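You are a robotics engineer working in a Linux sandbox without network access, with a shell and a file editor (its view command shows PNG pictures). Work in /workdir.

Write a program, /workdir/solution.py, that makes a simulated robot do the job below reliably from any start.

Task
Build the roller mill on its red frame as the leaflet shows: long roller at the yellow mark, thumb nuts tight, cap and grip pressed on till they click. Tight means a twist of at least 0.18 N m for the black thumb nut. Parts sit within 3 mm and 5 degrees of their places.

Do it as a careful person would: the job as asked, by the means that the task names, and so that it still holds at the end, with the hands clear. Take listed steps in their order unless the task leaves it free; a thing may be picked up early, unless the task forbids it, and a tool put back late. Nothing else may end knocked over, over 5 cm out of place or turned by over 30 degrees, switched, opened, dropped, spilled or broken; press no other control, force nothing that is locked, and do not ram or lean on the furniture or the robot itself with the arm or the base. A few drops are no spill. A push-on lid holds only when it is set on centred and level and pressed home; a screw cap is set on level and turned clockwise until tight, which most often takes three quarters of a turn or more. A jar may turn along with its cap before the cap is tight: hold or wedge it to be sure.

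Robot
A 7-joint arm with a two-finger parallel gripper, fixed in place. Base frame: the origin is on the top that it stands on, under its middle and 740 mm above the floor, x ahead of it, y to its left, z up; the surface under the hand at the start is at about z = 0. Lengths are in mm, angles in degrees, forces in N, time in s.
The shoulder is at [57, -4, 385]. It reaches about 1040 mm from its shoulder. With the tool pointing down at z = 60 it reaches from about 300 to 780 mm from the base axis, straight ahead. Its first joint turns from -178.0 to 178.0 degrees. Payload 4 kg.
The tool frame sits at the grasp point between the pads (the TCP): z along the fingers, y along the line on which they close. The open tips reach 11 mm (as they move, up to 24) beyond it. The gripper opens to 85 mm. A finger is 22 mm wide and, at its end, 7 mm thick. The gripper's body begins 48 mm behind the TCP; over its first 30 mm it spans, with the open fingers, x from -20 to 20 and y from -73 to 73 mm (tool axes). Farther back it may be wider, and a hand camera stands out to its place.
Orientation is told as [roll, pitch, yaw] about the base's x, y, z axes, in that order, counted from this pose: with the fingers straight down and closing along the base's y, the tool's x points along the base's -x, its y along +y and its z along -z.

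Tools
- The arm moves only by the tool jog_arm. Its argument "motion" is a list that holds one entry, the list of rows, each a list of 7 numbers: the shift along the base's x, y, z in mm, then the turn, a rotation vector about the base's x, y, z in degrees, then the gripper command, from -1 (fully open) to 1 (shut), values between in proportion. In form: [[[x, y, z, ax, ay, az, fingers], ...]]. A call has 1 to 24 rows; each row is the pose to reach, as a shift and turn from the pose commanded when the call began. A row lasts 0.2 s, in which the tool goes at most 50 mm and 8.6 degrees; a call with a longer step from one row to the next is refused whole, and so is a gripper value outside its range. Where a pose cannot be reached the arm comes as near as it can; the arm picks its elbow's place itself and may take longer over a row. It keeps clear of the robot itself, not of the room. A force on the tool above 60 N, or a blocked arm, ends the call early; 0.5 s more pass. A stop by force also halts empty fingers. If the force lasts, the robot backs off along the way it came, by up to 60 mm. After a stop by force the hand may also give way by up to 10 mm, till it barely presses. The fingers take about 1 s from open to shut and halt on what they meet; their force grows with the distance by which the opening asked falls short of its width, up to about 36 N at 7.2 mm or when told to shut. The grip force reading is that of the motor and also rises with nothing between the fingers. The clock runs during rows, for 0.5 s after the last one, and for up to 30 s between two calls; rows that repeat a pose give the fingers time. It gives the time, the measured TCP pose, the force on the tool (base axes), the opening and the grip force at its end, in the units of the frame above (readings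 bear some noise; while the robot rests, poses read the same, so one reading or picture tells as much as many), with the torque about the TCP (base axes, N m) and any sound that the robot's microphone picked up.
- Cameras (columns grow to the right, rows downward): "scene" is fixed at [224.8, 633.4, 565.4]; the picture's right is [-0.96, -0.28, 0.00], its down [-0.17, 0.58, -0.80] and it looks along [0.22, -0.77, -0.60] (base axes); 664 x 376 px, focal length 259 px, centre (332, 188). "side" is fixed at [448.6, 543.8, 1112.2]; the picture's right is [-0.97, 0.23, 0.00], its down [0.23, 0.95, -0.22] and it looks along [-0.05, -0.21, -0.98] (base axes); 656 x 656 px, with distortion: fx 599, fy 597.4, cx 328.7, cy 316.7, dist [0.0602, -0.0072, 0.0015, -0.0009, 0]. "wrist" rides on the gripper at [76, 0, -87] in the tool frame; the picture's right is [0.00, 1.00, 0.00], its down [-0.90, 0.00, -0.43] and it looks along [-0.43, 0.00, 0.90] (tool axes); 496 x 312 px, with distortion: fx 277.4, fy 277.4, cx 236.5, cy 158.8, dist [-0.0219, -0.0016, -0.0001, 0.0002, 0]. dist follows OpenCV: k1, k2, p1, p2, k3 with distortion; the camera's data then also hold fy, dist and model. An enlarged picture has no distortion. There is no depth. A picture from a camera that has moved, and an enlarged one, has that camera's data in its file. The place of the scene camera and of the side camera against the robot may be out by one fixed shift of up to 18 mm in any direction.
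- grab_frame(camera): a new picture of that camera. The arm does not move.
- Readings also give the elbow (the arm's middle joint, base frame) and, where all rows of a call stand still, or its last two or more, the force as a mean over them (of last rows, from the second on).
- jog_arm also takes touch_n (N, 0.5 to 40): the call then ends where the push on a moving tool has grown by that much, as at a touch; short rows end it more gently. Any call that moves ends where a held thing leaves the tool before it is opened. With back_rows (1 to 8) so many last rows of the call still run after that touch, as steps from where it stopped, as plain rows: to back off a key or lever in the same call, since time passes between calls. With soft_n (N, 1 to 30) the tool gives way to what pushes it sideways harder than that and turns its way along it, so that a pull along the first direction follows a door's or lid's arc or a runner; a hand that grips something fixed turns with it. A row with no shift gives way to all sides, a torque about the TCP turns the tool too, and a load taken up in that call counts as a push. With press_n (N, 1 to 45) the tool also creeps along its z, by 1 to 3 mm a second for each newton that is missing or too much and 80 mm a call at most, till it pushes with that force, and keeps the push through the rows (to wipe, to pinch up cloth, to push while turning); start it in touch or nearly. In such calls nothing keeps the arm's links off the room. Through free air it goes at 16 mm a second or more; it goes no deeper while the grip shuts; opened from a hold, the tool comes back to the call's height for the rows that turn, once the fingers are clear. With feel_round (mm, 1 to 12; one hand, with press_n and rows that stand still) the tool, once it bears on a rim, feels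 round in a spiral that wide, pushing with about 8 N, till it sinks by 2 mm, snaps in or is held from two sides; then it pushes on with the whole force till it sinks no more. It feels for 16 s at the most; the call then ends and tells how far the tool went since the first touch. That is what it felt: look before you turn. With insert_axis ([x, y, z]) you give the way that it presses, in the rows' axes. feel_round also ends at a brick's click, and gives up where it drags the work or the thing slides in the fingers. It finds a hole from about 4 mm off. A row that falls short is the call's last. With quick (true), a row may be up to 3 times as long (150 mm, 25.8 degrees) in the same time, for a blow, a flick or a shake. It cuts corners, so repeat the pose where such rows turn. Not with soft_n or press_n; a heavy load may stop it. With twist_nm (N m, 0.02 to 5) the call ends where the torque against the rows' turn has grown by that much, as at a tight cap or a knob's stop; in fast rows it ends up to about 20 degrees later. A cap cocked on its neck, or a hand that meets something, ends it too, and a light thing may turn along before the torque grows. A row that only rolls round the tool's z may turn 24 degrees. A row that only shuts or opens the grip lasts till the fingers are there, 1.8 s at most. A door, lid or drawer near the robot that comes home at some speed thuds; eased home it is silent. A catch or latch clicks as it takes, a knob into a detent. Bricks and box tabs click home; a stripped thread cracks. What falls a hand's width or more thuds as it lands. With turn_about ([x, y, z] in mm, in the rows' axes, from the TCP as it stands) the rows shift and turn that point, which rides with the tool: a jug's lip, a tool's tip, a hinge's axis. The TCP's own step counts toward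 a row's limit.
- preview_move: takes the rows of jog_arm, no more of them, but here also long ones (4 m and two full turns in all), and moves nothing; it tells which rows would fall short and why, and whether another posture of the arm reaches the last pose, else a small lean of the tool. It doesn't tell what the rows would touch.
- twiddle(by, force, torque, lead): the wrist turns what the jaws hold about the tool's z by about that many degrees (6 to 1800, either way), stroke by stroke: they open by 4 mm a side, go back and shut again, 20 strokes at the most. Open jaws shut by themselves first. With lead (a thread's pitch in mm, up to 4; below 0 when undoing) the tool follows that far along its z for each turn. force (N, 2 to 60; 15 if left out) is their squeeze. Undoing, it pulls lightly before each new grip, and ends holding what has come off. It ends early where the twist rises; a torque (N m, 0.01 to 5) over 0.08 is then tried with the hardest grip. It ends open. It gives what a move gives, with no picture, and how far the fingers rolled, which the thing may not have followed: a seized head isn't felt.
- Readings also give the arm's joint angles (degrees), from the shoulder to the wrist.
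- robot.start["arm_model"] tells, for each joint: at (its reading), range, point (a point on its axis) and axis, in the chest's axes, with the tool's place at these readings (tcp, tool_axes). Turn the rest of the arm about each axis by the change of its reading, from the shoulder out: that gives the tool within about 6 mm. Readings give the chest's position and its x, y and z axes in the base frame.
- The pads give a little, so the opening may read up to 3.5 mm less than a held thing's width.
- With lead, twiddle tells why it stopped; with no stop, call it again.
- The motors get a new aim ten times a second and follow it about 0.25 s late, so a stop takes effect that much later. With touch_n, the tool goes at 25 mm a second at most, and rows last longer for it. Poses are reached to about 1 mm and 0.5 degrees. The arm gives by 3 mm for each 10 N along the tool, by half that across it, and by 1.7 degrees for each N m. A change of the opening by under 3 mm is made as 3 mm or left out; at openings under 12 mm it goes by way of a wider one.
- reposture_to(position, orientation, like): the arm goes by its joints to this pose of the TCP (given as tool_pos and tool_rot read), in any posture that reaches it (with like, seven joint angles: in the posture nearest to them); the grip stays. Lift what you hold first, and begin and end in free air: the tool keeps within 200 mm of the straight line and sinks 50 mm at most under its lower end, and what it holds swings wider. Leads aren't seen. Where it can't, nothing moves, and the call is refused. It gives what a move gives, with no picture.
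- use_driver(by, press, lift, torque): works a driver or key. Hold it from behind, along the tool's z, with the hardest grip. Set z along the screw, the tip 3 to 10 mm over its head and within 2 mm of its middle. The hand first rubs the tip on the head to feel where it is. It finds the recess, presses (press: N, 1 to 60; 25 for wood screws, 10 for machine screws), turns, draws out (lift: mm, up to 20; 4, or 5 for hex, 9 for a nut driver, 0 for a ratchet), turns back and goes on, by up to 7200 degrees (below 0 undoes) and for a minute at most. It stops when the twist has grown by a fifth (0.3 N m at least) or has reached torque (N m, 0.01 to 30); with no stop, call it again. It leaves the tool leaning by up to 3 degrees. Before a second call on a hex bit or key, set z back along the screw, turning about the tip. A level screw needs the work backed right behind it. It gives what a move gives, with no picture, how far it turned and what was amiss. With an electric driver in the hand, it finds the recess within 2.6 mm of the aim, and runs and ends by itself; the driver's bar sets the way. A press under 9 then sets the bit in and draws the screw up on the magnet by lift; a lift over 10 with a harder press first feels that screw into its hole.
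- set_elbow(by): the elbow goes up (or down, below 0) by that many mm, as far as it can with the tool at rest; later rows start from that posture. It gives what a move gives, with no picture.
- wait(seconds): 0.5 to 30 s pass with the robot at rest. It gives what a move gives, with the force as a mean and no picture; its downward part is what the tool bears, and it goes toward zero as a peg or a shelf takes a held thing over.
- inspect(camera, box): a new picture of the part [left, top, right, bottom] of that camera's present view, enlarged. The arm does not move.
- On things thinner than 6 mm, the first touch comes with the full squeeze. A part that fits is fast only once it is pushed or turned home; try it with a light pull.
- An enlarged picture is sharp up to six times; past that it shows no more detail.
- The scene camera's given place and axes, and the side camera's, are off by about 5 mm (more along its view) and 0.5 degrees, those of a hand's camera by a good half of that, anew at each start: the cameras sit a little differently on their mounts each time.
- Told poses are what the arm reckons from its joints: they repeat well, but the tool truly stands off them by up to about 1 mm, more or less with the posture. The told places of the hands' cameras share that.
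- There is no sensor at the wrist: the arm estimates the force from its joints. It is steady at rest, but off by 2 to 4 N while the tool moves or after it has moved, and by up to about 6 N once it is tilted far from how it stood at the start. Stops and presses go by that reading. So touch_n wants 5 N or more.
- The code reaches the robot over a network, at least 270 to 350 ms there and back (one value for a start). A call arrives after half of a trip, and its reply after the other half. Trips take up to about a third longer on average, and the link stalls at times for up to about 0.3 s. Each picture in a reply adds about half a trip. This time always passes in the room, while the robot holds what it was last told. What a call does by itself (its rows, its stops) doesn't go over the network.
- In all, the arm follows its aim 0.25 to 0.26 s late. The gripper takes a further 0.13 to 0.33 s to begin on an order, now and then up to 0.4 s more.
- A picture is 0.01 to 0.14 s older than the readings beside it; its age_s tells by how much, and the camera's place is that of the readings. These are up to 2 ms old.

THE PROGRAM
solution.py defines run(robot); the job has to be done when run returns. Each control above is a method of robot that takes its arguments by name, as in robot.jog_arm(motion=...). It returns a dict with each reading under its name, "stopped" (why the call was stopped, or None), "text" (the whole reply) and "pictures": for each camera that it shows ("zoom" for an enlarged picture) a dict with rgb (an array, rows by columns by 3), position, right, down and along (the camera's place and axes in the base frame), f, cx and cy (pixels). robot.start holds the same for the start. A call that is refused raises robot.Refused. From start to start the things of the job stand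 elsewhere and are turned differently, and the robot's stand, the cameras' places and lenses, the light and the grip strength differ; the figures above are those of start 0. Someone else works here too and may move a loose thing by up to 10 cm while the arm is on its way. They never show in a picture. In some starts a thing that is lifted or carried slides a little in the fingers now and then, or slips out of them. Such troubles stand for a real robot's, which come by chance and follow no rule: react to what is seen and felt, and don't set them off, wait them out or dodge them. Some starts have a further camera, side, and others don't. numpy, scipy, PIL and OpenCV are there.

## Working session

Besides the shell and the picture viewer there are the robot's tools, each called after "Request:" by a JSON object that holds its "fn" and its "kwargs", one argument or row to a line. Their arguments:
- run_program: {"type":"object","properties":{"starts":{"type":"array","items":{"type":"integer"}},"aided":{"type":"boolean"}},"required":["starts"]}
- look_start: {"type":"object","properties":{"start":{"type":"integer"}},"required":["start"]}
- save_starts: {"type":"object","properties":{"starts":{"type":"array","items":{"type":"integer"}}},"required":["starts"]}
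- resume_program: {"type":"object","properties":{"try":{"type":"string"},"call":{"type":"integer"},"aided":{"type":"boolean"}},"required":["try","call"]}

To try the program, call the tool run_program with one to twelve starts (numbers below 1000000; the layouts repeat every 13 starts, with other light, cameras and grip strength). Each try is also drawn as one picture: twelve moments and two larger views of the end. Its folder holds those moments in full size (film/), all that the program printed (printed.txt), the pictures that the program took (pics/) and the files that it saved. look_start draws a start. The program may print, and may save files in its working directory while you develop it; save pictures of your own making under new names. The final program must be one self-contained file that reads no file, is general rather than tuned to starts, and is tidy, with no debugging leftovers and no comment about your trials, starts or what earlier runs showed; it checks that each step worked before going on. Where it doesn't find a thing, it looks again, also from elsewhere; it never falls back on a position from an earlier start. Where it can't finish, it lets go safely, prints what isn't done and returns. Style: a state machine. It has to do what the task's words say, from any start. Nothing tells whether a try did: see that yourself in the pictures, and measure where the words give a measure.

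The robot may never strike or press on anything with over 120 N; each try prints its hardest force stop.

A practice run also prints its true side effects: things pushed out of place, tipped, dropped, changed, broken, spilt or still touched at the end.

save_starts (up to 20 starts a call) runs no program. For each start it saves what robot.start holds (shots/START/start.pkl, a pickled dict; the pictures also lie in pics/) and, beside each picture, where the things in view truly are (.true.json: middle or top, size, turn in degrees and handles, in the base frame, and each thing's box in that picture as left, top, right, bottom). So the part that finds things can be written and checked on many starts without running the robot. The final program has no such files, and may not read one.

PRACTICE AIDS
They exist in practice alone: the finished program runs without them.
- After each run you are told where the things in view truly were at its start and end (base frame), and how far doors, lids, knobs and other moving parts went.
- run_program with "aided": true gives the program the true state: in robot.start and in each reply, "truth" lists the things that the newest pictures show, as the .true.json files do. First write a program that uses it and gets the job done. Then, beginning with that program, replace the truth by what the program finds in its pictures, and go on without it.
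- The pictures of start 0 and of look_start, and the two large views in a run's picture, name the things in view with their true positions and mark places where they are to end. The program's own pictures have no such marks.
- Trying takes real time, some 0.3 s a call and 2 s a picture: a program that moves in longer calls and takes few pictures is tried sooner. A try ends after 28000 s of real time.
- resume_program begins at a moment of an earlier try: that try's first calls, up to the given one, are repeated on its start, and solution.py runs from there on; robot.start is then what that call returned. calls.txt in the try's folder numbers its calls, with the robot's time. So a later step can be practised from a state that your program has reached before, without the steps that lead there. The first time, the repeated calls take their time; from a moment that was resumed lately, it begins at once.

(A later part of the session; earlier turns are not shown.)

```bash
cd /workdir; cat src/l_*
```

```text
# ---------------------------------------------------------------- the state machine

SEARCH_HEIGHT = 380.0
TOUCH = 8.0
THIN = 6.0  # what is thinner is taken with the fingertips right on the table
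SEATED = 2.5  # a part that stops no higher than this above its seat has gone in
HEXAGON_PLAY, SHAFT_PLAY = 4.0, 1.0
CRANK_TOLERANCE = 2.0
TWISTS = (2.5, -2.5, 0, 5, -5, 8, -8, 0, 11.5, -11.5, 0, 15, -15, 22, -22, 30)  # tried in turn; 0 stands for feeling round
NUT_TWIST, NUT_PITCH = 0.3, 1.25
NUT_START = 6.5  # how far above its seat a nut's thread takes
NUT_RIM = 6.0  # how far above its underside the fingertips are set to turn it
MOST_TROUBLES = 12  # in one step


class State(Enum):
    FIND_ROOM = auto()
    FIND_PARTS = auto()
    PLAN = auto()
    DRAG = auto()
    TAKE = auto()
    PUT_DOWN = auto()
    FIT = auto()
    SCREW = auto()
    PRESS_HOME = auto()
    CHECK = auto()
    REVIEW = auto()
    RECOVER = auto()
    FINISH = auto()
    DONE = auto()


class Job:
    def __init__(self, robot):
        self.robot, self.world = robot, World()
        self.arm = Arm(robot, self.world)
        self.camera = Camera(robot, self.arm)
        self.finder = Finder(robot, self.world, self.arm, self.camera)
        self.mill = Mill(self.world, self.camera, self.finder)
        self.planner = Planner(self.world)
        self.step = self.mill.next_step()
        self.move = self.reach = self.focus = None

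    def run(self):
        state = State.FIND_ROOM
        state = restore(self, state)  #D
        while state is not State.DONE:
            note("STATE", state.name, self.step.name)  #D
            mark(self, state)  #D
            try:
                state = getattr(self, state.name.lower())()
            except Exception as trouble:
                note("TROUBLE", trouble, "" if isinstance(trouble, Trouble) else __import__("traceback").format_exc())  #D
                print(f"{self.step.name}: {trouble}")
                self.step.troubles += 1
                state = State.DONE if state is State.FINISH else State.RECOVER if self.step.troubles < MOST_TROUBLES else State.FINISH
        undone = [step.name for step in self.mill.steps if step.thing is None]
        print("Not done: " + ", ".join(undone) if undone else "The mill is built.")

    # ---- the states

    def find_room(self):
        """Finds the frame and the leaflet, and calibrates the hand camera."""
        world, finder = self.world, self.finder
        self.arm.line(shift(z=max(0, SEARCH_HEIGHT - self.arm.pose[2, 3])) @ self.arm.aim)
        if not finder.survey(finder.table_in_scene(), lambda view: finder.find_board(FRAME, view), lambda: world.one(FRAME)):
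            raise Trouble("the frame was not found")
        finder.find_leaflet(finder.calibrate())
        self.focus, self.mill.home = self.mill.frame.middle, self.mill.frame.pose
        return State.FIND_PARTS

    def find_parts(self):
        """Searches until every part is known, so that none is knocked over unseen."""
        world, finder, missing = self.world, self.finder, self.mill.missing
        if missing():
            self.arm.grip(WIDE_OPEN)
        if any(kind in missing() for kind, _ in TRAY_PLACES):
            finder.check_tray()
        if not world.one(TRAY):
            beside = apply(self.mill.frame.pose, (280, 0, 0))
            if not finder.survey(beside, lambda view: finder.find_board(TRAY, view), lambda: world.one(TRAY)):
                raise Trouble("the tray was not found")
            world.things += [Thing(kind, world.one(TRAY).pose @ shift(*at)) for kind, at in TRAY_PLACES if kind in missing()]
        for slant, least in ((8, GOOD_MATCH), (28, WEAK_MATCH)):
            lost = self.step.troubles and not self.step.thing
            if lost and self.step.kind in missing() and least == WEAK_MATCH:
                finder.forget_moved()
            finder.survey(self.focus, lambda view: finder.find_parts(view, missing), lambda: not missing(), slant)
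            if lost and self.step.kind in missing():
                self.mill.search_seat(self.step)
            finder.search_tops(self.focus, missing, slant)
            finder.take_in_likely(missing, least)
        world.unknown_below = 0.0
        return State.PLAN

    def plan(self):
        """Chooses the part for the next step and the way to take it."""
        if self.mill.unchecked():
            self.mill.go_see(self.mill.unchecked()[0].thing.middle)
            return State.CHECK
        if self.mill.next_step() is None:
            return State.REVIEW
        self.step = self.mill.next_step()
        self.move = self.planner.plan(self.step, self.mill.seats(self.step))
        if self.move is None:
            self.planner.failed.clear()
            things = self.finder.mistaken = self.world.loose(self.step.kind)
            neighbours = [other for thing in things for other in self.world.near(thing, 45) if other.score < 1]
            for thing in dict.fromkeys(neighbours + things):
                self.lose(thing)
            self.step.troubles += 2
            raise Trouble(f"there is no {self.step.kind.name} that the hand can take")
        note("  plan", self.move.thing.kind.name, self.move.thing.middle, "tilt", self.move.thing.tilt, "lean", angle_between(self.move.reach.pose[:3, 2], -UP), "stage" if self.move.stage else "direct", self.planner.care)  #D
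        return State.DRAG if self.move.hold is None else State.TAKE

    def drag(self):
        """Draws a part that the fingers can't get round to where they can."""
        arm, move = self.arm, self.move
        if not self.approach(move.reach):
            return State.PLAN
        self.planner.failed.append(move.reach.pose)
        if arm.line(shift(z=5) @ move.reach.pose, 4, touch_n=10):
            arm.line(shift(z=-min(12, lowest_tip(move.reach.pose, 0) - 2)) @ move.reach.pose, 1, touch_n=6)
        arm.line(shift(*(move.way_out - move.reach.pose)[:3, 3]) @ arm.aim, 3.5, press_n=TOUCH, insert_axis=[0, 0, -1])
        arm.ease_off()
        arm.line(shift(z=20) @ arm.aim, 4, touch_n=25)
        move.thing.pose = shift(*(arm.pose - move.reach.pose)[:3, 3] * (1, 1, 0)) @ move.thing.pose
        self.lose(move.thing)
        self.back_off()
        self.step.troubles += 1
        return State.FIND_PARTS if self.step.troubles < MOST_TROUBLES else State.FINISH

    def take(self):
        """Looks at the part from close by, grips it and lifts it."""
        arm, move, thing, reach = self.arm, self.move, self.move.thing, self.move.reach
        if not self.approach(reach):
            return State.PLAN
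        before = copy(thing)
        if not self.finder.refit(thing):
            self.planner.failed.append(reach.pose)
            self.lose(thing)
            raise Trouble(f"the {thing.kind.name} is no longer there")
        if norm(thing.corners - before.corners).max() > 6:
            return State.PLAN
        change = thing.pose @ inverse(before.pose)
        arm.go(change @ reach.gate)
        if not arm.line(change @ reach.pose, 4, touch_n=10) and apart(arm.pose, change @ reach.pose) > 1.5:
            self.planner.failed.append(reach.pose)
            raise Trouble("the fingers met something")
        level = self.world.level(thing.middle)
        if thing.corners[:, 2].max() < level + THIN:
            arm.line(shift(z=level - lowest_tip(arm.pose, move.width)) @ arm.aim, 1, touch_n=6)
        arm.grip(0)
        if not move.width - 4.5 < arm.gap < move.width + 2:
            self.finder.mistaken.append(thing)
            self.lose(thing)
            raise Trouble("the fingers did not close on the part")
        arm.load, arm.hold = thing, shift(*(inverse(arm.pose) @ change @ reach.pose)[:3, 3] * (1, 0, 1)) @ move.hold
        if thing.kind is NUT and apart(thing.pose, self.seat()) < NUT_START + 2:
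            return State.SCREW
        arm.go(change @ move.way_out, 4, touch_n=15)
        self.look_at_load()
        return State.PUT_DOWN if move.stage else State.FIT

    def put_down(self):
        """Sets the part down on the table, to take it again in a better way."""
        arm = self.arm
        for stage in chain(filter(None, [self.move.stage]), self.planner.stages(arm.load)):
            if self.carry(stage, STAGE_HEIGHT):
                break
        else:
            raise Trouble("there is no place to put the part down")
        target = nearest(stage, arm.load.pose)
        hand = target @ inverse(arm.hold)
        arm.go(shift(z=8) @ hand, 4, touch_n=12)
        arm.line(shift(z=max(-2.5, 0.7 - lowest_tip(hand, arm.gap)) - 8) @ arm.aim, 1, touch_n=6)
        thing = self.let_go(target)
        self.step.troubles += 0.5
        if thing.tilt > 10 and (thing.kind in (BUSH, GEAR, CRANK) or abs(thing.tilt - 90) > 10):
            self.lose(thing)
        return State.FIND_PARTS if self.step.troubles < MOST_TROUBLES else State.FINISH

    def fit(self):
        """Carries the part to the mill, lines it up by sight and puts it in place."""
        arm, mill, step = self.arm, self.mill, self.step
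        if not self.carry(mill.seats(step), step.entry + LOOK_HEIGHT, step.sweep):
            return State.PUT_DOWN
        mill.refit()
        mill.sight(step)
        seat = self.seat()
        arm.settle(seat @ shift(z=step.entry + 5) @ inverse(arm.hold))
        self.camera.look(apply(seat, step.kind.corners * (1, 1, 0) + UP * step.entry), 15)  #D
        if step.kind is NUT:
            self.lower(seat, NUT_START)
            return State.SCREW
        way = {GEAR: self.mesh, CRANK: self.set_crank, CAP: self.push_on, GRIP: self.push_on}
        seat = way[step.kind](seat) if step.kind in way else self.lower(seat, self.reach.drop)
        mill.put_in(step, self.let_go(seat))
        return State.PRESS_HOME if step.kind in (CAP, GRIP) and not arm.heard_click else State.CHECK

    def screw(self):
        """Turns the nut that sits on its rod till the twist shows that it is tight, or takes it off again if it jams."""
        seat = self.seat()
        to_go = min(self.height(seat), NUT_START) / NUT_PITCH
        turns, stopped = self.turn_nut(seat, 1)
        if "torque asked" not in stopped or turns < to_go - 1:
            self.turn_nut(seat, -1)
            raise Trouble("the nut did not run down and tighten")
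        self.mill.put_in(self.step, self.let_go(seat))
        return State.PLAN

    def press_home(self):
        """Presses with the shut fingertips on a push fit that has not clicked yet."""
        arm, step = self.arm, self.step
        top = apply(step.thing.pose, UP * step.kind.size[2])
        arm.go(shift(z=max(0, top[2] + 20 - lowest_tip(arm.pose, 0))) @ arm.aim, 4)
        arm.grip(0)
        above = shift(*top - apply(arm.pose, UP * (tip(0) + 20))) @ arm.aim
        arm.go(above, 4, touch_n=12)
        arm.line(shift(z=-20) @ above, 1.5, touch_n=TOUCH)
        clicked = arm.press(-UP, (15, 25, 35, 44))
        arm.go(shift(z=30) @ above, 4)
        arm.grip(self.move.reach.opening)
        if not clicked:
            self.mill.undo(step)
            raise Trouble("no click was heard")
        return State.CHECK

    def check(self):
        """Makes sure by sight that the parts are in place, from other sides too if they don't seem to be."""
        mill = self.mill
        for step in mill.unchecked():
            thing = step.thing
            sightings = [mill.sighting(thing)]
            for turn in (120, 240):
                if not sightings[-1][0] and mill.go_see(thing.middle, self.camera.facing() + turn):
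                    sightings.append(mill.sighting(thing))
            step.checked, thing.pose, match = max(sightings, key=lambda sighting: sighting[::2])
            if not step.checked:
                mill.undo(step)
                if match < SEEN:
                    self.lose(thing)
                raise Trouble(f"the {step.name} does not sit in its place")
        return State.PLAN

    def review(self):
        """Measures how the crank of the finished mill points, and turns it by its grip if it is off."""
        arm, mill = self.arm, self.mill
        (crank,), (grip,) = mill.built(CRANK), mill.built(GRIP)
        mill.go_see(crank.middle, bearing(crank.pose[:3, 0]) + 90)
        pose, match = mill.wobble_fit(self.camera.look(crank.corners, 12), crank)
        note("  review", match, mill.crank_error(pose), angle_between(pose[:3, 2], UP))  #D
        if match < SEEN or abs(mill.crank_error(pose)) < CRANK_TOLERANCE:
            return State.FINISH
        crank.pose, grip.pose = pose, pose @ inverse(crank.pose) @ grip.pose
        self.move = self.planner.move(grip, [grip.pose], STAGE_HEIGHT, 8)
        if self.move is None or not self.approach(self.move.reach):
            raise Trouble("the crank could not be turned to its place")
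        turn = turned_about(np.eye(4), pose[:3, 3], spin(z=-mill.crank_error(pose)))
        arm.go(self.move.reach.pose, 4, touch_n=10)
        arm.grip(0)
        arm.load, arm.hold = grip, inverse(arm.pose) @ grip.pose
        arm.go(turn @ arm.aim, 1)
        crank.pose = turn @ crank.pose
        self.let_go(grip.pose)
        self.step.troubles += 2
        return State.REVIEW if self.step.troubles < MOST_TROUBLES else State.FINISH

    def recover(self):
        """Gets the hand clear after a trouble, and goes on from what is still known."""
        self.get_clear()
        if self.arm.load:
            self.planner.failed, self.world.refused = [], []
            self.look_at_load()
            return State.FIT if self.step.troubles % 3 < 2 and not self.move.stage else State.PUT_DOWN
        return State.FIND_ROOM if self.focus is None else State.FIND_PARTS

    def finish(self):
        """Leaves nothing in the hand, and the hand clear of everything."""
        arm = self.arm
        self.get_clear()
        if arm.load:
            if not any(self.carry(stage, STAGE_HEIGHT) for stage in self.planner.stages(arm.load)):
                print(f"The {arm.load.kind.name} is set down where it is.")
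            arm.line(shift(z=-arm.load.corners[:, 2].min()) @ arm.aim, 3, touch_n=6)
            arm.grip(arm.gap + 12)
            arm.load = None
        arm.line(shift(z=60) @ arm.aim, 4, touch_n=15)
        self.camera.look()  #D
        return State.DONE

    # ---- handling a part

    def approach(self, reach):
        """Goes to the gate of a reach, which is left out of later plans if there is no way to it."""
        self.reach = reach
        if not self.arm.load:
            self.arm.grip(reach.opening)
        if self.arm.travel(reach.gate, reach.joints):
            return True
        self.planner.failed.append(reach.pose)
        return False

    def look_at_load(self):
        """Measures how the part sits in the fingers."""
        if self.arm.gap < self.move.width - 4.5:
            raise Trouble("the part slipped out of the fingers")
        self.finder.refit_load()

    def carry(self, targets, height, sweep=(0,)):
        """Brings the load over one of the targets; tells whether this hold serves for one."""
        arm = self.arm
        for _ in range(6):
            hold = arm.hold
            reach = self.planner.placing_as_held(arm.load, hold, self.move.width, targets, height, sweep)
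            if reach is None:
                break
            if self.approach(reach):
                self.look_at_load()
                if apart(hold, arm.hold) < 1.5:
                    return True
        return False

    def let_go(self, pose):
        """Leaves the load at this pose, and gives it."""
        arm, thing, reach = self.arm, self.arm.load, self.reach
        arm.grip(reach.opening)
        arm.load, thing.pose = None, pose
        arm.line(shift(z=reach.gate[2, 3] - arm.aim[2, 3]) @ arm.aim, 4, touch_n=15)
        self.back_off()
        return thing

    def lose(self, thing):
        self.world.things.remove(thing)
        self.world.unknown_below = thing.kind.size.max() + 30
        self.focus = thing.middle
        if norm((thing.middle - self.mill.frame.middle)[:2]) < 250:
            self.mill.doubt(PANEL, LONG_ROLLER, SHORT_ROLLER)

    def back_off(self):
        """Draws the hand, and what it holds, up or back to where it has room; tells whether nothing held it back."""
        arm, world, places = self.arm, self.world, []
        for way in (UP,) if arm.load else (UP, -arm.pose[:3, 2]):
            most = -np.inf
            for far in range(0, 300, 6):
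                points = apply(shift(*way * far) @ arm.pose, arm.outline())
                room = world.clearance(points, (arm.load,), table=False)
                if most > 1 and room < min(most, 6) - 1:
                    break
                most = max(most, room)
                places.append((way * far, min(room, points[:, 2].min() - world.unknown_below) - far / 100))
        way = max(places, key=lambda place: place[1])[0]
        return not way.any() or arm.line(shift(*way) @ arm.aim, 4, touch_n=20)

    def get_clear(self):
        """Keeps a part that is still held and comes free, and lets go of anything else."""
        arm = self.arm
        arm.ease_off()
        if arm.load and arm.load.loose:
            if arm.gap < self.move.width - 4.5:
                self.lose(arm.load)
            elif self.back_off():
                return
        arm.load = None
        if arm.opening == 0 and arm.gap > 2:
            arm.grip(arm.gap + 10)
        self.back_off()

    # ---- putting a part in place; each way gives the pose in which the part ends

    def seat(self):
        return nearest(self.mill.seats(self.step), self.arm.load.pose)

    def height(self, seat):
        return (self.arm.load.pose - seat)[:3, 3] @ seat[:3, 2]

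    def sink(self, seat, above):
        """Lowers the load till it is this far above its seat or catches; tells whether it got there."""
        arm = self.arm
        arm.line(shift(*seat[:3, 2] * (above - self.height(seat))) @ arm.aim, 1.5, touch_n=TOUCH)
        note("  lowered to", arm.load.pose[:3, 3] - seat[:3, 3], "above", above, "F", arm.force)  #D
        if arm.gap < self.move.width - 4.5:
            raise Trouble("the part slipped out of the fingers")
        return self.height(seat) < above + SEATED

    def lower(self, seat, above):
        """Lowers the load; where it catches, it is turned a little, or feels round for the way in."""
        arm = self.arm
        if self.sink(seat, above):
            return seat
        turned = seat
        for twist in {GEAR: TWISTS, CRANK: TWISTS, GRIP: ()}.get(arm.load.kind, (0, 0)):
            if twist:
                turned = seat @ spin(z=twist)
                arm.go(turned @ shift(z=self.height(seat) + 2) @ inverse(arm.hold), 2)
            else:
                arm.jog(np.zeros((2, 6)), press_n=TOUCH, feel_round=3, insert_axis=(-seat[:3, 2]).tolist())
                arm.aim = arm.pose
            if self.sink(turned, above):
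                return turned
        raise Trouble("the part would not go in")

    def turn_shaft(self, seat, turn, overshoot=0.0):
        """Turns a roller by the part that sits on its hexagon."""
        arm, roller = self.arm, self.mill.carrier(self.step)
        note("  turn shaft by", turn)  #D
        for angle in filter(None, (turn + overshoot, -overshoot)):
            arm.go(turned_about(arm.aim, seat[:3, 3], spin(z=angle)), 2)
        roller.pose = roller.pose @ spin(z=turn)
        return seat @ spin(z=turn)

    def mesh(self, seat):
        """Slips a gear half onto its shaft, turns it to suit the crank or the other gear, and lowers it."""
        mill = self.mill
        seat = self.lower(seat, 10.5)
        others = mill.built(GEAR)
        turn = wrap(15 - mill.yaw(others[0].pose) - mill.yaw(seat), 30) if others else wrap(CRANK_TURN - 30 - mill.yaw(seat), 60)
        seat, apart_by = self.turn_shaft(seat, turn, np.sign(turn) * HEXAGON_PLAY), np.eye(4)
        if others:
            apart_by = shift(*SHAFT_PLAY * unit((seat - others[0].pose)[:3, 3]))
            self.arm.settle(apart_by @ seat @ shift(z=10.5) @ inverse(self.arm.hold))
        return inverse(apart_by) @ self.lower(apart_by @ seat, 0)

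    def set_crank(self, seat):
        seat = self.lower(seat, 0)
        return self.turn_shaft(seat, -self.mill.crank_error(seat))

    def turn_nut(self, seat, way):
        """Turns a nut on (1) or off (-1) till something stops that; gives the turns made and what stopped it."""
        arm, width, start, turns = self.arm, self.move.width, self.height(seat), 0.0
        while turns * NUT_PITCH < 2 * NUT_START:
            reply = self.robot.twiddle(by=way * 1080, force=20, torque=NUT_TWIST * (1 if way > 0 else 2), lead=way * NUT_PITCH)
            stopped, turns = arm.read(reply), turns + max(abs(reply["fingers rolled"]) / 360, 0.25)
            arm.aim, arm.opening = arm.pose, arm.gap if arm.gap > width + 4 else 0
            note("  nut now at", arm.load.pose[:3, 3] - seat[:3, 3], turns * 360, "tips", lowest_tip(arm.pose, width) - seat[2, 3])  #D
            if stopped:
                return turns, stopped
            rim = seat[2, 3] + np.clip(start - way * turns * NUT_PITCH, 0, NUT_START) + NUT_RIM
            arm.hold = rigid(arm.hold[:3, :3], UP * (tip(width) + NUT_RIM))
            arm.line(shift(z=rim - lowest_tip(arm.pose, width)) @ arm.aim, 1, touch_n=TOUCH)
        return turns, ""

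    def push_on(self, seat):
        """Sets a push fit on its pin and presses as hard as the fingers' hold allows; the crank is then levelled by its grip."""
        arm, carrier = self.arm, self.mill.carrier(self.step)
        arm.heard_click = False
        self.lower(seat, 2)
        arm.press(-seat[:3, 2], (10, 14, 19))
        if carrier.kind is CRANK and self.finder.refit_load():
            carrier.pose = self.mill.crank_place()
            arm.go(nearest(self.mill.seats(self.step), seat) @ inverse(arm.hold), 1)
        return self.mill.seats(self.step)[0]


def run(robot):
    robot = Counted(robot)  #D
    Job(robot).run()
```

```bash
cd /workdir; cat src/h_*
```

```text
# ---------------------------------------------------------------- finding things

SURVEY_DISTANCE = 460.0
FAINT_MATCH, SURE_MATCH = 0.2, 0.62  # between these shares, a new find has to be seen from a second side too
ON_TOP = (3, 3, 0.1, 0, 0, 4)  # how far a resting thing may be from where it is thought to be


@dataclass(eq=False)
class Find:
    thing: Thing
    score: float
    view: View


def ranked(finds):
    return sorted(finds, key=lambda find: -find.score)


def same(a, b):
    return a.kind is b.kind and norm(a.middle - b.middle) < 12 and abs(a.tilt - b.tilt) < 20


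def opened(mask, size):
    return cv2.morphologyEx(mask.astype(np.uint8), cv2.MORPH_OPEN, np.ones((size, size), np.uint8)) > 0


def patches(mask):
    """The connected patches of a mask, largest first."""
    count, labels, stats, _ = cv2.connectedComponentsWithStats(mask.astype(np.uint8))
    return [labels == k for k in sorted(range(1, count), key=lambda k: -stats[k, cv2.CC_STAT_AREA])[:40]]


def silhouette(view, shape, pose):
    mask = np.zeros(view.size[::-1], np.uint8)
    for hull in shape.hulls:
        cv2.fillConvexPoly(mask, cv2.convexHull(np.rint(view.project(apply(pose, hull))).astype(np.int32)), 1)
    return mask > 0


def lies(kind, rest):
    """The turns about the upright at which a resting thing has to be tried."""
    period = kind.period if abs(rest[2, 2]) > 0.99 else 360
    return steps(0, period, np.clip(420 / norm(kind.size), 3, 14))[:-1] if period else [0]


def over_table(view, world):
    """The pixels that look onto the table or what stands on it."""
    return (world.inside_table(view.ground[::2, ::2]) > 5).repeat(2, 0).repeat(2, 1)


class Sight:
    """A picture, with what the known things hide of it."""

    def __init__(self, view, world):
        self.view, self.screens = view, world.blockers() + view.hand
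        self.bare = ~view.covered(self.screens, 0)
        self.free = self.bare | view.covered([(top.kind.shape, top.pose) for top in world.tops()], 0)  # a loose thing may show here
        self.table = self.bare & over_table(view, world)

    def likeness(self, thing):
        """How much the picture looks as it would with this thing in it, apart from the match of its edges."""
        view, kind = self.view, thing.kind
        mask = silhouette(view, kind.shape, thing.pose)
        inner = mask & self.free
        shown = 1 - hidden(self.screens, apply(thing.pose, kind.shape.skin[::3]) + 1.5 * UP, view.eye).mean()
        if inner.sum() <= 0.45 * mask.sum() or shown < 0.45 or not view.covers(view.project(thing.corners), -5).all():
            return 0.0
        coloured = np.mean(view.blueness[inner] < -0.2 if kind.warm else view.blueness[inner] > -0.3)
        if kind.black:
            coloured *= np.mean(view.rgb[inner][:, 2] < 0.85 * np.median(view.rgb[..., 2]))
        solid = 1 if kind in MIRRORS and thing.tilt < 45 else np.mean(view.blueness[inner] < 0.3)
        weight = 0.92 if thing.tilt > 150 else 1.3 if kind in MIRRORS and thing.tilt > 80 and self.bare[mask].all() else 1
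        outside = cv2.distanceTransform(np.uint8(~mask), cv2.DIST_L2, 3) * norm(thing.middle - view.eye) / view.focal
        fringe = np.mean((self.table & (view.blueness < 0.15))[(outside > 2) & (outside < 5)])
        even = 1 if self.table[mask].all() else evenness(view, kind.shape, thing.pose, self.screens)
        return np.prod(np.minimum(1, np.add((coloured, solid, shown, even, 0.85 - 1.2 * fringe), 0.25))) * weight


def recognise(view, point, reach, kinds, world):
    """The things that may rest within reach (mm) of where a picture shows a point, best first."""
    blockers, sight, pixel, finds = world.blockers(), Sight(view, world), view.project(point)[0], []
    for kind, rest in [(kind, rest) for kind in kinds for rest in kind.rests]:
        height = apply(rest, kind.middle)[2]
        levels = {world.level(view.on_level(pixel, height + 14) + reach * heading(a)) for a in range(0, 360, 45)}
        slid = []
        for level, yaw in product(levels | {0.0}, lies(kind, rest)):
            pose = shift(*view.on_level(pixel, level + height) - UP * height) @ spin(z=yaw) @ rest
            score, pose = slide(view, kind.shape, pose, reach + 0.25 * norm(kind.size), blur=2.0)
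            if world.bears(Thing(kind, pose), level):
                slid.append((score, pose))
        for _, pose in sorted(slid, key=lambda pair: -pair[0])[:3]:
            pose, match = locate([view], kind.shape, pose, (2, 2, 0.5, 0, 0, 6), blockers)
            thing = Thing(kind, pose)
            finds.append(Find(thing, match * sight.likeness(thing), view))
    return ranked(finds)


def reconsider(finds, second, world):
    """What the finds at one place turn out to be with a picture from a second side; the thing may lean or lie on something."""
    blockers, sight = world.blockers(), Sight(second, world)

    def fitted(find, pose, spread, bonus):
        pose, match = locate([find.view, second], find.thing.kind.shape, pose, (*spread, 0.7, 0.7, 0.7), blockers, COARSE)
        thing = Thing(find.thing.kind, pose)
        return Find(thing, (match * sight.likeness(thing) + bonus) * (thing.corners[:, 2].min() > -3), second)

    resting = ranked(fitted(find, find.thing.pose, ON_TOP, 0) for find in finds)
    if resting[0].score > SURE_MATCH:
        return resting[0]
    leans = [np.eye(4)] + [spin(*lean * heading(a)) for lean, a in product((16, 34), range(0, 360, 45))]
    slid = [(*triangulate((find.view, second), find.thing.kind.shape, turned_about(find.thing.pose, find.thing.middle, lean),
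                          (8, 25), blockers), find) for find, lean in product(finds, leans)]
    leaning = [fitted(find, pose, (3, 3, 3, 6, 6, 6), -0.07) for _, pose, find in sorted(slid, key=lambda each: -each[0])[:14]]
    return ranked(resting + leaning)[0]


class Finder:
    def __init__(self, robot, world, arm, camera):
        self.robot, self.world, self.arm, self.camera = robot, world, arm, camera
        self.leads = []  # places that are worth a second look
        self.doubtful = []  # for each place, the finds that a second look has yet to bear out
        self.likely = []  # finds that it left in some doubt: they count only where nothing better turns up
        self.mistaken = []  # things that it did not bear out

    def table_in_scene(self):
        """The middle of the table within the arm's reach, as the fixed camera shows it."""
        picture = self.robot.start["pictures"]["scene"]
        view = View(picture, cast=colour_cast(picture))
        points = view.ground[opened(view.blueness > 0.55 * TABLE_BLUE, 5) & ~view.covered(self.world.blockers(), 25)]
        cells = np.unique(np.rint(points[abs(norm(points) - 520) < 220] / 30), axis=0) * 30
        return cells.mean(0) if len(cells) else self.arm.pose[:3, 3] * (1, 1, 0)

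    def overview(self):
        """A wide picture, which also tells how far the table reaches."""
        view = self.camera.look()
        free = ~view.covered(view.hand + self.world.blockers(), 5) & (norm(view.ground - view.eye) < 1200)
        for patch in patches(opened(free & (view.blueness > 0.65 * TABLE_BLUE), 5)):
            if patch.sum() > 1500:
                self.world.add_table(view.ground[patch])
        return view

    def unexplained(self, view, odd):
        """Those of the odd pixels that lie within the table's outline and show no known thing."""
        return opened(odd & over_table(view, self.world) & ~view.covered(view.hand + self.world.blockers(), 3.5), 3)

    def survey(self, focus, study, done, slant=8.0):
        """Looks over the table, from the focus outward, and studies each picture until done() holds."""
        grid = np.array([(x, y, 0.0) for x, y in product(range(-870, 900, 30), repeat=2) if np.hypot(x, y) < 920])
        target, visited, self.leads, pictures = focus * (1, 1, 0), [], [], 0
        while not done() and target is not None and pictures < 20:
            visited.append(target)
            grid = grid[norm(grid - target) > 45]
            if self.camera.go_see(target, SURVEY_DISTANCE, slant):
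                view, pictures = self.overview(), pictures + 1
                study(view)
                screens = view.hand + self.world.blockers(*self.world.loose(), *self.world.tops())
                grid = grid[~view.covers(view.project(grid), 30) | (norm(grid - view.eye) > 650)
                            | hidden(screens, grid, view.eye, 8)]
            todo = grid[self.world.inside_table(grid) > 10]
            todo = todo[~hidden([(STAND.shape, np.eye(4))], todo, (0, 0, 1e5))]
            settled = np.array(visited + [thing.middle * (1, 1, 0) for thing in self.world.loose()])
            target = min((lead for lead in self.leads if norm(settled - lead).min() > 40), key=lambda lead: norm(lead - focus), default=None)
            if len(todo) and (target is None or norm(target - focus) > 200):
                target = todo[np.argmax((norm(todo[:, None] - todo) < 160) @ np.exp(-norm(todo - focus) / 250))]
        return done()

    def find_parts(self, view, kinds):
        """Recognises what stands out from the table in a wide picture; what stays unclear becomes a lead."""
        tensor = view.field(1.0)
        edgy = cv2.dilate(np.uint8(tensor[..., 0] + tensor[..., 1] > 5), np.ones((5, 5), np.uint8)) > 0
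        level = cv2.morphologyEx(cv2.GaussianBlur(view.blueness, (0, 0), 2), cv2.MORPH_CLOSE, np.ones((25, 25), np.uint8))
        odd = edgy & (view.blueness < np.maximum(0.25 * TABLE_BLUE, np.minimum(level, TABLE_BLUE) - 0.14))
        cut_off = view.covered(view.hand, 7) | ~np.pad(np.ones(view.size[::-1] - 8, bool), 4)
        for _ in range(30):
            patch = next(iter(patches(self.unexplained(view, odd))), None)
            if patch is None or not kinds():
                break
            points = view.on_level(np.argwhere(patch)[:, ::-1], 10)
            area = patch.sum() * (norm(points.mean(0) - view.eye) / view.focal) ** 2
            if area < 90:
                break
            warm = np.mean(view.blueness[patch] < -0.25)
            coloured = [kind for kind in kinds() if (warm > 0.15 if kind.warm else warm < 0.7)]
            if area > 16000 or norm(points.mean(0)) > 930:
                self.world.clutter.extend(points[::len(points) // 30 + 1])
                odd &= ~patch
            elif np.any(patch & cut_off) or not self.consider(self.identify(points, coloured)):
                self.leads.append(points.mean(0) * (1, 1, 0))
                odd &= ~patch
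        self.confirm(kinds)

    def identify(self, points, kinds):
        """Looks closely at the place of these points; gives the likeliest finds there."""
        finds, reach = [], 0.5 * norm(np.ptp(points, axis=0))
        for small, margin in ((True, 22), (False, 72)):
            sized = [kind for kind in kinds if (kind.size.max() < 50) == small]
            if sized and not (finds and finds[0].score > 0.55):
                finds = ranked(finds + recognise(self.camera.look(points, margin), points.mean(0), reach, sized, self.world))
        note("  identify", finds[0].view.number if finds else None, points.mean(0), [(f.thing.kind.name, round(f.thing.tilt), round(float(f.score), 2)) for f in finds[:9:2]])  #D
        return [find for find in finds if find.score > FAINT_MATCH and not any(same(find.thing, other) for other in self.mistaken)][:5]

    def consider(self, finds):
        """Takes in a sure find that stands free, and keeps the others for a second look; tells whether it took one in."""
        if finds and finds[0].score > SURE_MATCH and self.world.clearance(finds[0].thing.corners, enough=8, table=False) >= 8:
            return self.add(finds[0])
        self.doubtful += [finds] if finds else []
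        return False

    def add(self, find):
        """Takes a find into the world, in place of less sure ones that it would be inside of; tells whether it did."""
        thing, rivals = find.thing, self.world.near(find.thing, -3)
        if self.world.holds_something(thing.middle) or any(rival.score > find.score for rival in rivals):
            return False
        thing.score, self.world.things = find.score, [other for other in self.world.things if other not in rivals]
        if thing.kind in SHAFT_ENDS and thing.tilt < 10:
            ends = {kind: self.shaft_end(Thing(kind, thing.pose), (1, 1, 0.5, 0, 0, 6))[1] for kind in SHAFT_ENDS}
            thing.kind = max(ends, key=ends.get)
            note("    ends", list(ends.values()))  #D
        if thing.kind.reversible and thing.tilt > 90:
            thing.pose = thing.upended
        self.world.things.append(thing)
        note("found", thing.kind.name, thing.middle, thing.tilt, find.score, [r.kind.name for r in rivals] or "")  #D
        return True

    def confirm(self, kinds):
        """Looks at the doubtful finds from a second side, the likeliest first, and takes in those that it bears out."""
        doubtful, self.doubtful = sorted(self.doubtful, key=lambda finds: -finds[0].score), []
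        for finds in doubtful:
            finds = [find for find in finds if find.thing.kind in kinds() and not self.world.holds_something(find.thing.middle)]
            place = finds[0].thing.middle if finds else None
            if finds and self.camera.go_see(place, SURVEY_DISTANCE, 25, bearing(place - finds[0].view.eye) + 110):
                second = self.camera.look(finds[0].thing.corners, 28)
                more = recognise(second, place, 15, {find.thing.kind for find in finds}, self.world)[:3]
                find = reconsider(finds + [Find(each.thing, 0, finds[0].view) for each in more], second, self.world)
                note("  second look", finds[0].view.number, second.number, find.thing.kind.name, find.thing.middle, "tilt", find.thing.tilt, "score", find.score, "from", finds[0].score)  #D
                if find.score < CLEAR_MATCH or not self.add(find):
                    self.mistaken += [each.thing for each in finds]
                    self.likely += [find] if find.score > WEAK_MATCH else []

    def take_in_likely(self, kinds, least):
        for find in ranked(self.likely):
            if find.score > least and find.thing.kind in kinds():
                self.likely.remove(find)
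                self.add(find)

    def forget_moved(self):
        """Forgets the parts on the table that are no longer in their places, where a fallen one may lie instead."""
        for thing in sorted(self.world.loose(), key=lambda thing: bearing(thing.middle)):
            if not self.world.level(thing.middle) and self.camera.go_see(thing.middle, SURVEY_DISTANCE, 12) and not self.refit(thing):
                self.world.things.remove(thing)

    def search_tops(self, focus, kinds, slant):
        """Looks for parts that rest on the mill or the tray, where no blue lies behind them."""
        for top in sorted(self.world.tops(), key=lambda top: norm((top.middle - focus)[:2])):
            if kinds() and self.camera.go_see(top.pose[:3, 3], SURVEY_DISTANCE, slant):
                low, high = top.kind.shape.blocks[0]
                cells = product(steps(low[0] + 20, high[0] - 20, 60), steps(low[1] + 20, high[1] - 20, 60), [high[2] + 10])
                places = [self.identify(apply(top.pose, np.add(cell, [(-25, -25, 0), (25, 25, 0)])), kinds()) for cell in cells]
                self.doubtful = sorted(filter(None, places), key=lambda finds: -finds[0].score)[:4]
                self.confirm(kinds)

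    def shaft_end(self, roller, spread):
        """The pose of a standing roller as the hexagon of its shaft shows it, and the match."""
        shape = SHAFT_ENDS[roller.kind]
        view = self.camera.look(apply(roller.pose, shape.points), 6, 7)
        blockers = self.world.blockers(roller)
        return best(locate_near(view, shape, roller.pose @ spin(z=yaw), spread, blockers) for yaw in range(-30, 30, 10))

    def refit(self, thing, spread=ON_TOP):
        """Looks at a thing again and corrects its pose; tells whether it is still there."""
        shape, blockers = thing.kind.shape, self.world.blockers(thing)
        view = self.camera.look(thing.corners, 12)
        starts = [thing.pose] + [slide(view, shape, thing.pose @ spin(z=yaw), 9, blockers, 2.0)[1]
                                 for yaw in (range(-30, 30, 10) if thing.kind is GEAR else [0])]
        pose, match = best(locate([view], shape, start, spread, blockers, COARSE[1:]) for start in starts)
        if 180 in thing.kind.tilts and abs(wrap(thing.tilt, 90)) < 5:
            upended = slide(view, shape, Thing(thing.kind, pose).upended, 9, blockers, 2.0)[1]
            other, other_match = locate([view], shape, upended, spread, blockers, COARSE[1:])
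            note("  upended", other_match, "as it is", match)  #D
            if other_match > match + 0.03:
                pose, match = other, other_match
        note("  refit", view.number, thing.kind.name, "match", match, "by", apply(pose, thing.kind.middle) - thing.middle, rotvec(pose @ inverse(thing.pose)))  #D
        expected = thing.kind in MIRRORS or thing.score > CLEAR_MATCH and norm((pose - thing.pose)[:3, 3]) < 1.5
        there = match > (WEAK_MATCH if expected else GOOD_MATCH)
        if there:
            thing.pose = pose
        return there

    def refit_load(self):
        """Measures how the load sits in the fingers, also where it has slid or swung; tells whether it is seen."""
        arm, thing = self.arm, self.arm.load
        shape, blockers = thing.kind.shape, self.world.blockers(thing)
        spread = (1.5, 0.4, 0.4, 0.5, 1.5, 4 if thing.kind is GEAR else 1)
        view = self.camera.look(thing.corners, 8, 7)
        fits = [locate([view], shape, shift(z=-slid) @ thing.pose, spread, blockers, COARSE, arm.pose) for slid in (0, 2.5, 5)]
        pose, match = max(fits, key=lambda fit: fit[1] + 0.05 * (fit is fits[0]))
        if match < 0.55:
            note("  load poor", view.number, match)  #D
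            wide, pads = self.camera.look(thing.corners, 30, 3), shift(z=tip(arm.gap) - 8)
            starts = [arm.pose @ shift(x, 0, z) @ pads @ spin(y=turn) @ inverse(pads) @ arm.hold
                      for x, z, turn in product((0, -4, 4), (0, -4, 4, 8), (0, -5, 5, -10, 10, -16, 16, -24, 24))]
            starts += [shift(z=-slid) @ thing.pose for slid in np.arange(12, 0.3 * thing.kind.size[2], 4)]
            rough = sorted((locate([wide], shape, start, (3, 0.3, 3, 0.3, 4, 1), blockers, COARSE[:6], arm.pose) for start in starts),
                           key=lambda pair: -pair[1])
            fits = [locate([view, wide], shape, start, spread, blockers, COARSE[2:], arm.pose) for start, _ in rough[:5]]
            pose, match = max([(pose, match + 0.04)] + fits, key=lambda fit: fit[1] - angle_between(fit[0][:3, 2], thing.pose[:3, 2]) / 120)
        note("  load", view.number, thing.kind.name, "match", match, "by", (apply(pose, thing.kind.middle) - thing.middle) @ arm.pose[:3, :3], rotvec(pose @ inverse(thing.pose)) @ arm.pose[:3, :3], "gap", arm.gap, "F", arm.force[2])  #D
        if match > WEAK_MATCH:
            thing.pose, arm.hold = pose, inverse(arm.pose) @ pose
        return match > WEAK_MATCH

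    def find_board(self, kind, view):
        """Looks for the frame or the tray among the large warm patches of a picture."""
        found, spread = [], (5, 5, 5 if kind is FRAME else 0.02, 0, 0, 3)
        for patch in patches(self.unexplained(view, view.blueness < -0.3))[:3]:
            spot = view.on_level(np.argwhere(patch)[:, ::-1].mean(0), 25) * (1, 1, 0)
            if patch.sum() * (norm(spot - view.eye) / view.focal) ** 2 > 9000:
                slid = [slide(view, kind.shape, shift(*spot) @ spin(z=yaw), 90) for yaw in range(0, 360, 3)]
                for _, pose in sorted(slid, key=lambda pair: -pair[0])[:6]:
                    pose = slide(view, kind.shape, pose, 10)[1]
                    found.append(locate([view], kind.shape, pose, spread))
        pose, match = best(found)
        note("board", kind.name, sorted(round(m, 2) for _, m in found))  #D
        if match < 0.4 or not view.covers(view.project(pose[:3, 3]), 30)[0]:
            return None
        close = self.camera.look(apply(pose, kind.corners), 8)
        turns = [locate([close], kind.shape, pose @ spin(z=yaw), spread, reaches=COARSE) for yaw in (0, 180)]
        if kind is FRAME:
            colours = [sample(close.rgb, close.project(apply(pose, MARK)))[:, 0].mean(0) + 10 for pose, _ in turns]
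            pose, match = turns[int(np.argmax([green / blue for _, green, blue in colours]))]
        else:
            pose, match = best(turns)
        note("  close", pose[:3, 3], bearing(pose[:3, 0]), [m for _, m in turns])  #D
        if match < 0.35:
            return None
        self.world.things.append(Thing(kind, pose, loose=False))
        return self.world.things[-1]

    def check_tray(self):
        """Forgets the tray and what stood on it if it is no longer where it was."""
        world, tray = self.world, self.world.one(TRAY)
        if tray and self.camera.go_see(tray.middle, SURVEY_DISTANCE, 12):
            on_it = [thing for thing in world.loose() if world.level(thing.middle) == world.level(tray.middle)]
            if not self.refit(tray):
                world.things = [thing for thing in world.things if thing not in (tray, *on_it)]
                world.unknown_below = 160.0

    def calibrate(self):
        """Finds how the camera sits on the hand, from the finger pads and from the frame seen from all sides.

        Gives the wide pictures that were taken on the way.
        """
        frame, camera, arm = self.world.one(FRAME), self.camera, self.arm
        pads, frames, wide = [], [], []
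        for opening in (66, 24):
            arm.grip(opening)
            shape = pad_sides(arm.gap)
            pads.append([(camera.look(), shape), (camera.look(apply(arm.pose, shape.points), 10), shape)])
            for view, _ in pads[-1]:
                view.hand = []
        arm.grip(WIDE_OPEN)
        for turn in (0, 90, 180, 270):
            if camera.go_see(frame.pose[:3, 3], SURVEY_DISTANCE, 25, bearing(frame.pose[:3, 0]) + turn):
                wide.append(self.overview())
                frames.append([(wide[-1], FRAME.shape), (camera.look(frame.corners, 10), FRAME.shape)])
        camera.correction, frame.pose, match = mounting(pads, frames, camera.mount, frame.pose)
        if match < WEAK_MATCH:
            raise Trouble("the camera could not be calibrated")
        for view in wide:
            view.correct(camera.correction)
        return wide

    def find_leaflet(self, views):
        """Finds the leaflet behind the frame by its outline against the table."""
        frame = self.world.one(FRAME).pose
        outlines = [view.two_tone(view.blueness > 0.45 * TABLE_BLUE) for view in views]
        front = max(outlines, key=lambda view: -view.pose[:3, 2] @ frame[:3, 1])
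        seeds = [frame @ shift(x, y) @ spin(z=yaw) @ spin(x=LEAFLET_LEAN)
                 for x, y, yaw in product(range(-160, 161, 80), range(-300, -130, 40), range(-18, 19, 3))]
        slid = sorted((slide(front, LEAFLET.shape, seed, 45, blur=2.5) for seed in seeds), key=lambda pair: -pair[0])
        found = [locate(outlines, LEAFLET.shape, pose, (20, 20, 0, 1, 0, 4), self.world.blockers(), COARSE, frame)
                 for _, pose in slid[:8]]
        pose, match = best(found)
        note("leaflet", (inverse(frame) @ pose)[:3, 3], rotvec(inverse(frame) @ pose), [round(m, 2) for _, m in found])  #D
        if match > 0.15:
            self.world.things.append(Thing(LEAFLET, pose, loose=False))


def mounting(pads, frames, mount, frame_pose):
    """The camera's correction and the frame's pose that agree best with these (wide, enlarged) pairs of pictures."""
    def on_hand(correction):
        return lambda values: inverse(mount @ correction @ nudge(values[:6]))

    def on_table(told, k):
        return lambda values: (inverse(told @ correction @ nudge(values[:6]))
                               @ shift(*values[12 + 3 * k:15 + 3 * k]) @ frame_pose @ nudge(values[6:12]))

    tries = []
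    for start in product(steps(-7.5, 7.5, 3), steps(-6, 6, 3), steps(-10, 10, 5)):
        values, matches = adjust([(*wide, on_hand(shift(*start)), ()) for wide, _ in pads], [3, 3, 3, 0.02, 0.02, 0.05])
        tries.append((np.mean(matches), shift(*start) @ nudge(values)))
    correction = max(tries, key=lambda pair: pair[0])[1]
    note("pads", sorted(round(m, 2) for m, _ in tries)[::-1], correction[:3, 3])  #D
    spread = np.array([0, 0, 0, 0, 0, 0, 6, 6, 6, 0.05, 0.05, 1] + [0.5] * 3 * len(frames)) + 1e-3
    for which, reaches in ((0, COARSE), (0, COARSE[4:]), (1, COARSE[3:])):
        terms = [(*pair[which], on_hand(correction), ()) for pair in pads]
        terms += [(*pair[which], on_table(pair[which][0].told, k), ()) for k, pair in enumerate(frames)]
        values, matches = adjust(terms, spread, reaches)
        correction, frame_pose = correction @ nudge(values[:6]), frame_pose @ nudge(values[6:12])
        spread[:6] = 1, 1, 1, 0.3, 0.3, 0.3
        note("mounting", correction[:3, 3], rotvec(correction), frame_pose[:3, 3], rotvec(frame_pose), np.array(matches), values[12:])  #D
    return correction, frame_pose, min(np.mean(matches[:len(pads)]), np.mean(matches[len(pads):]))
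```

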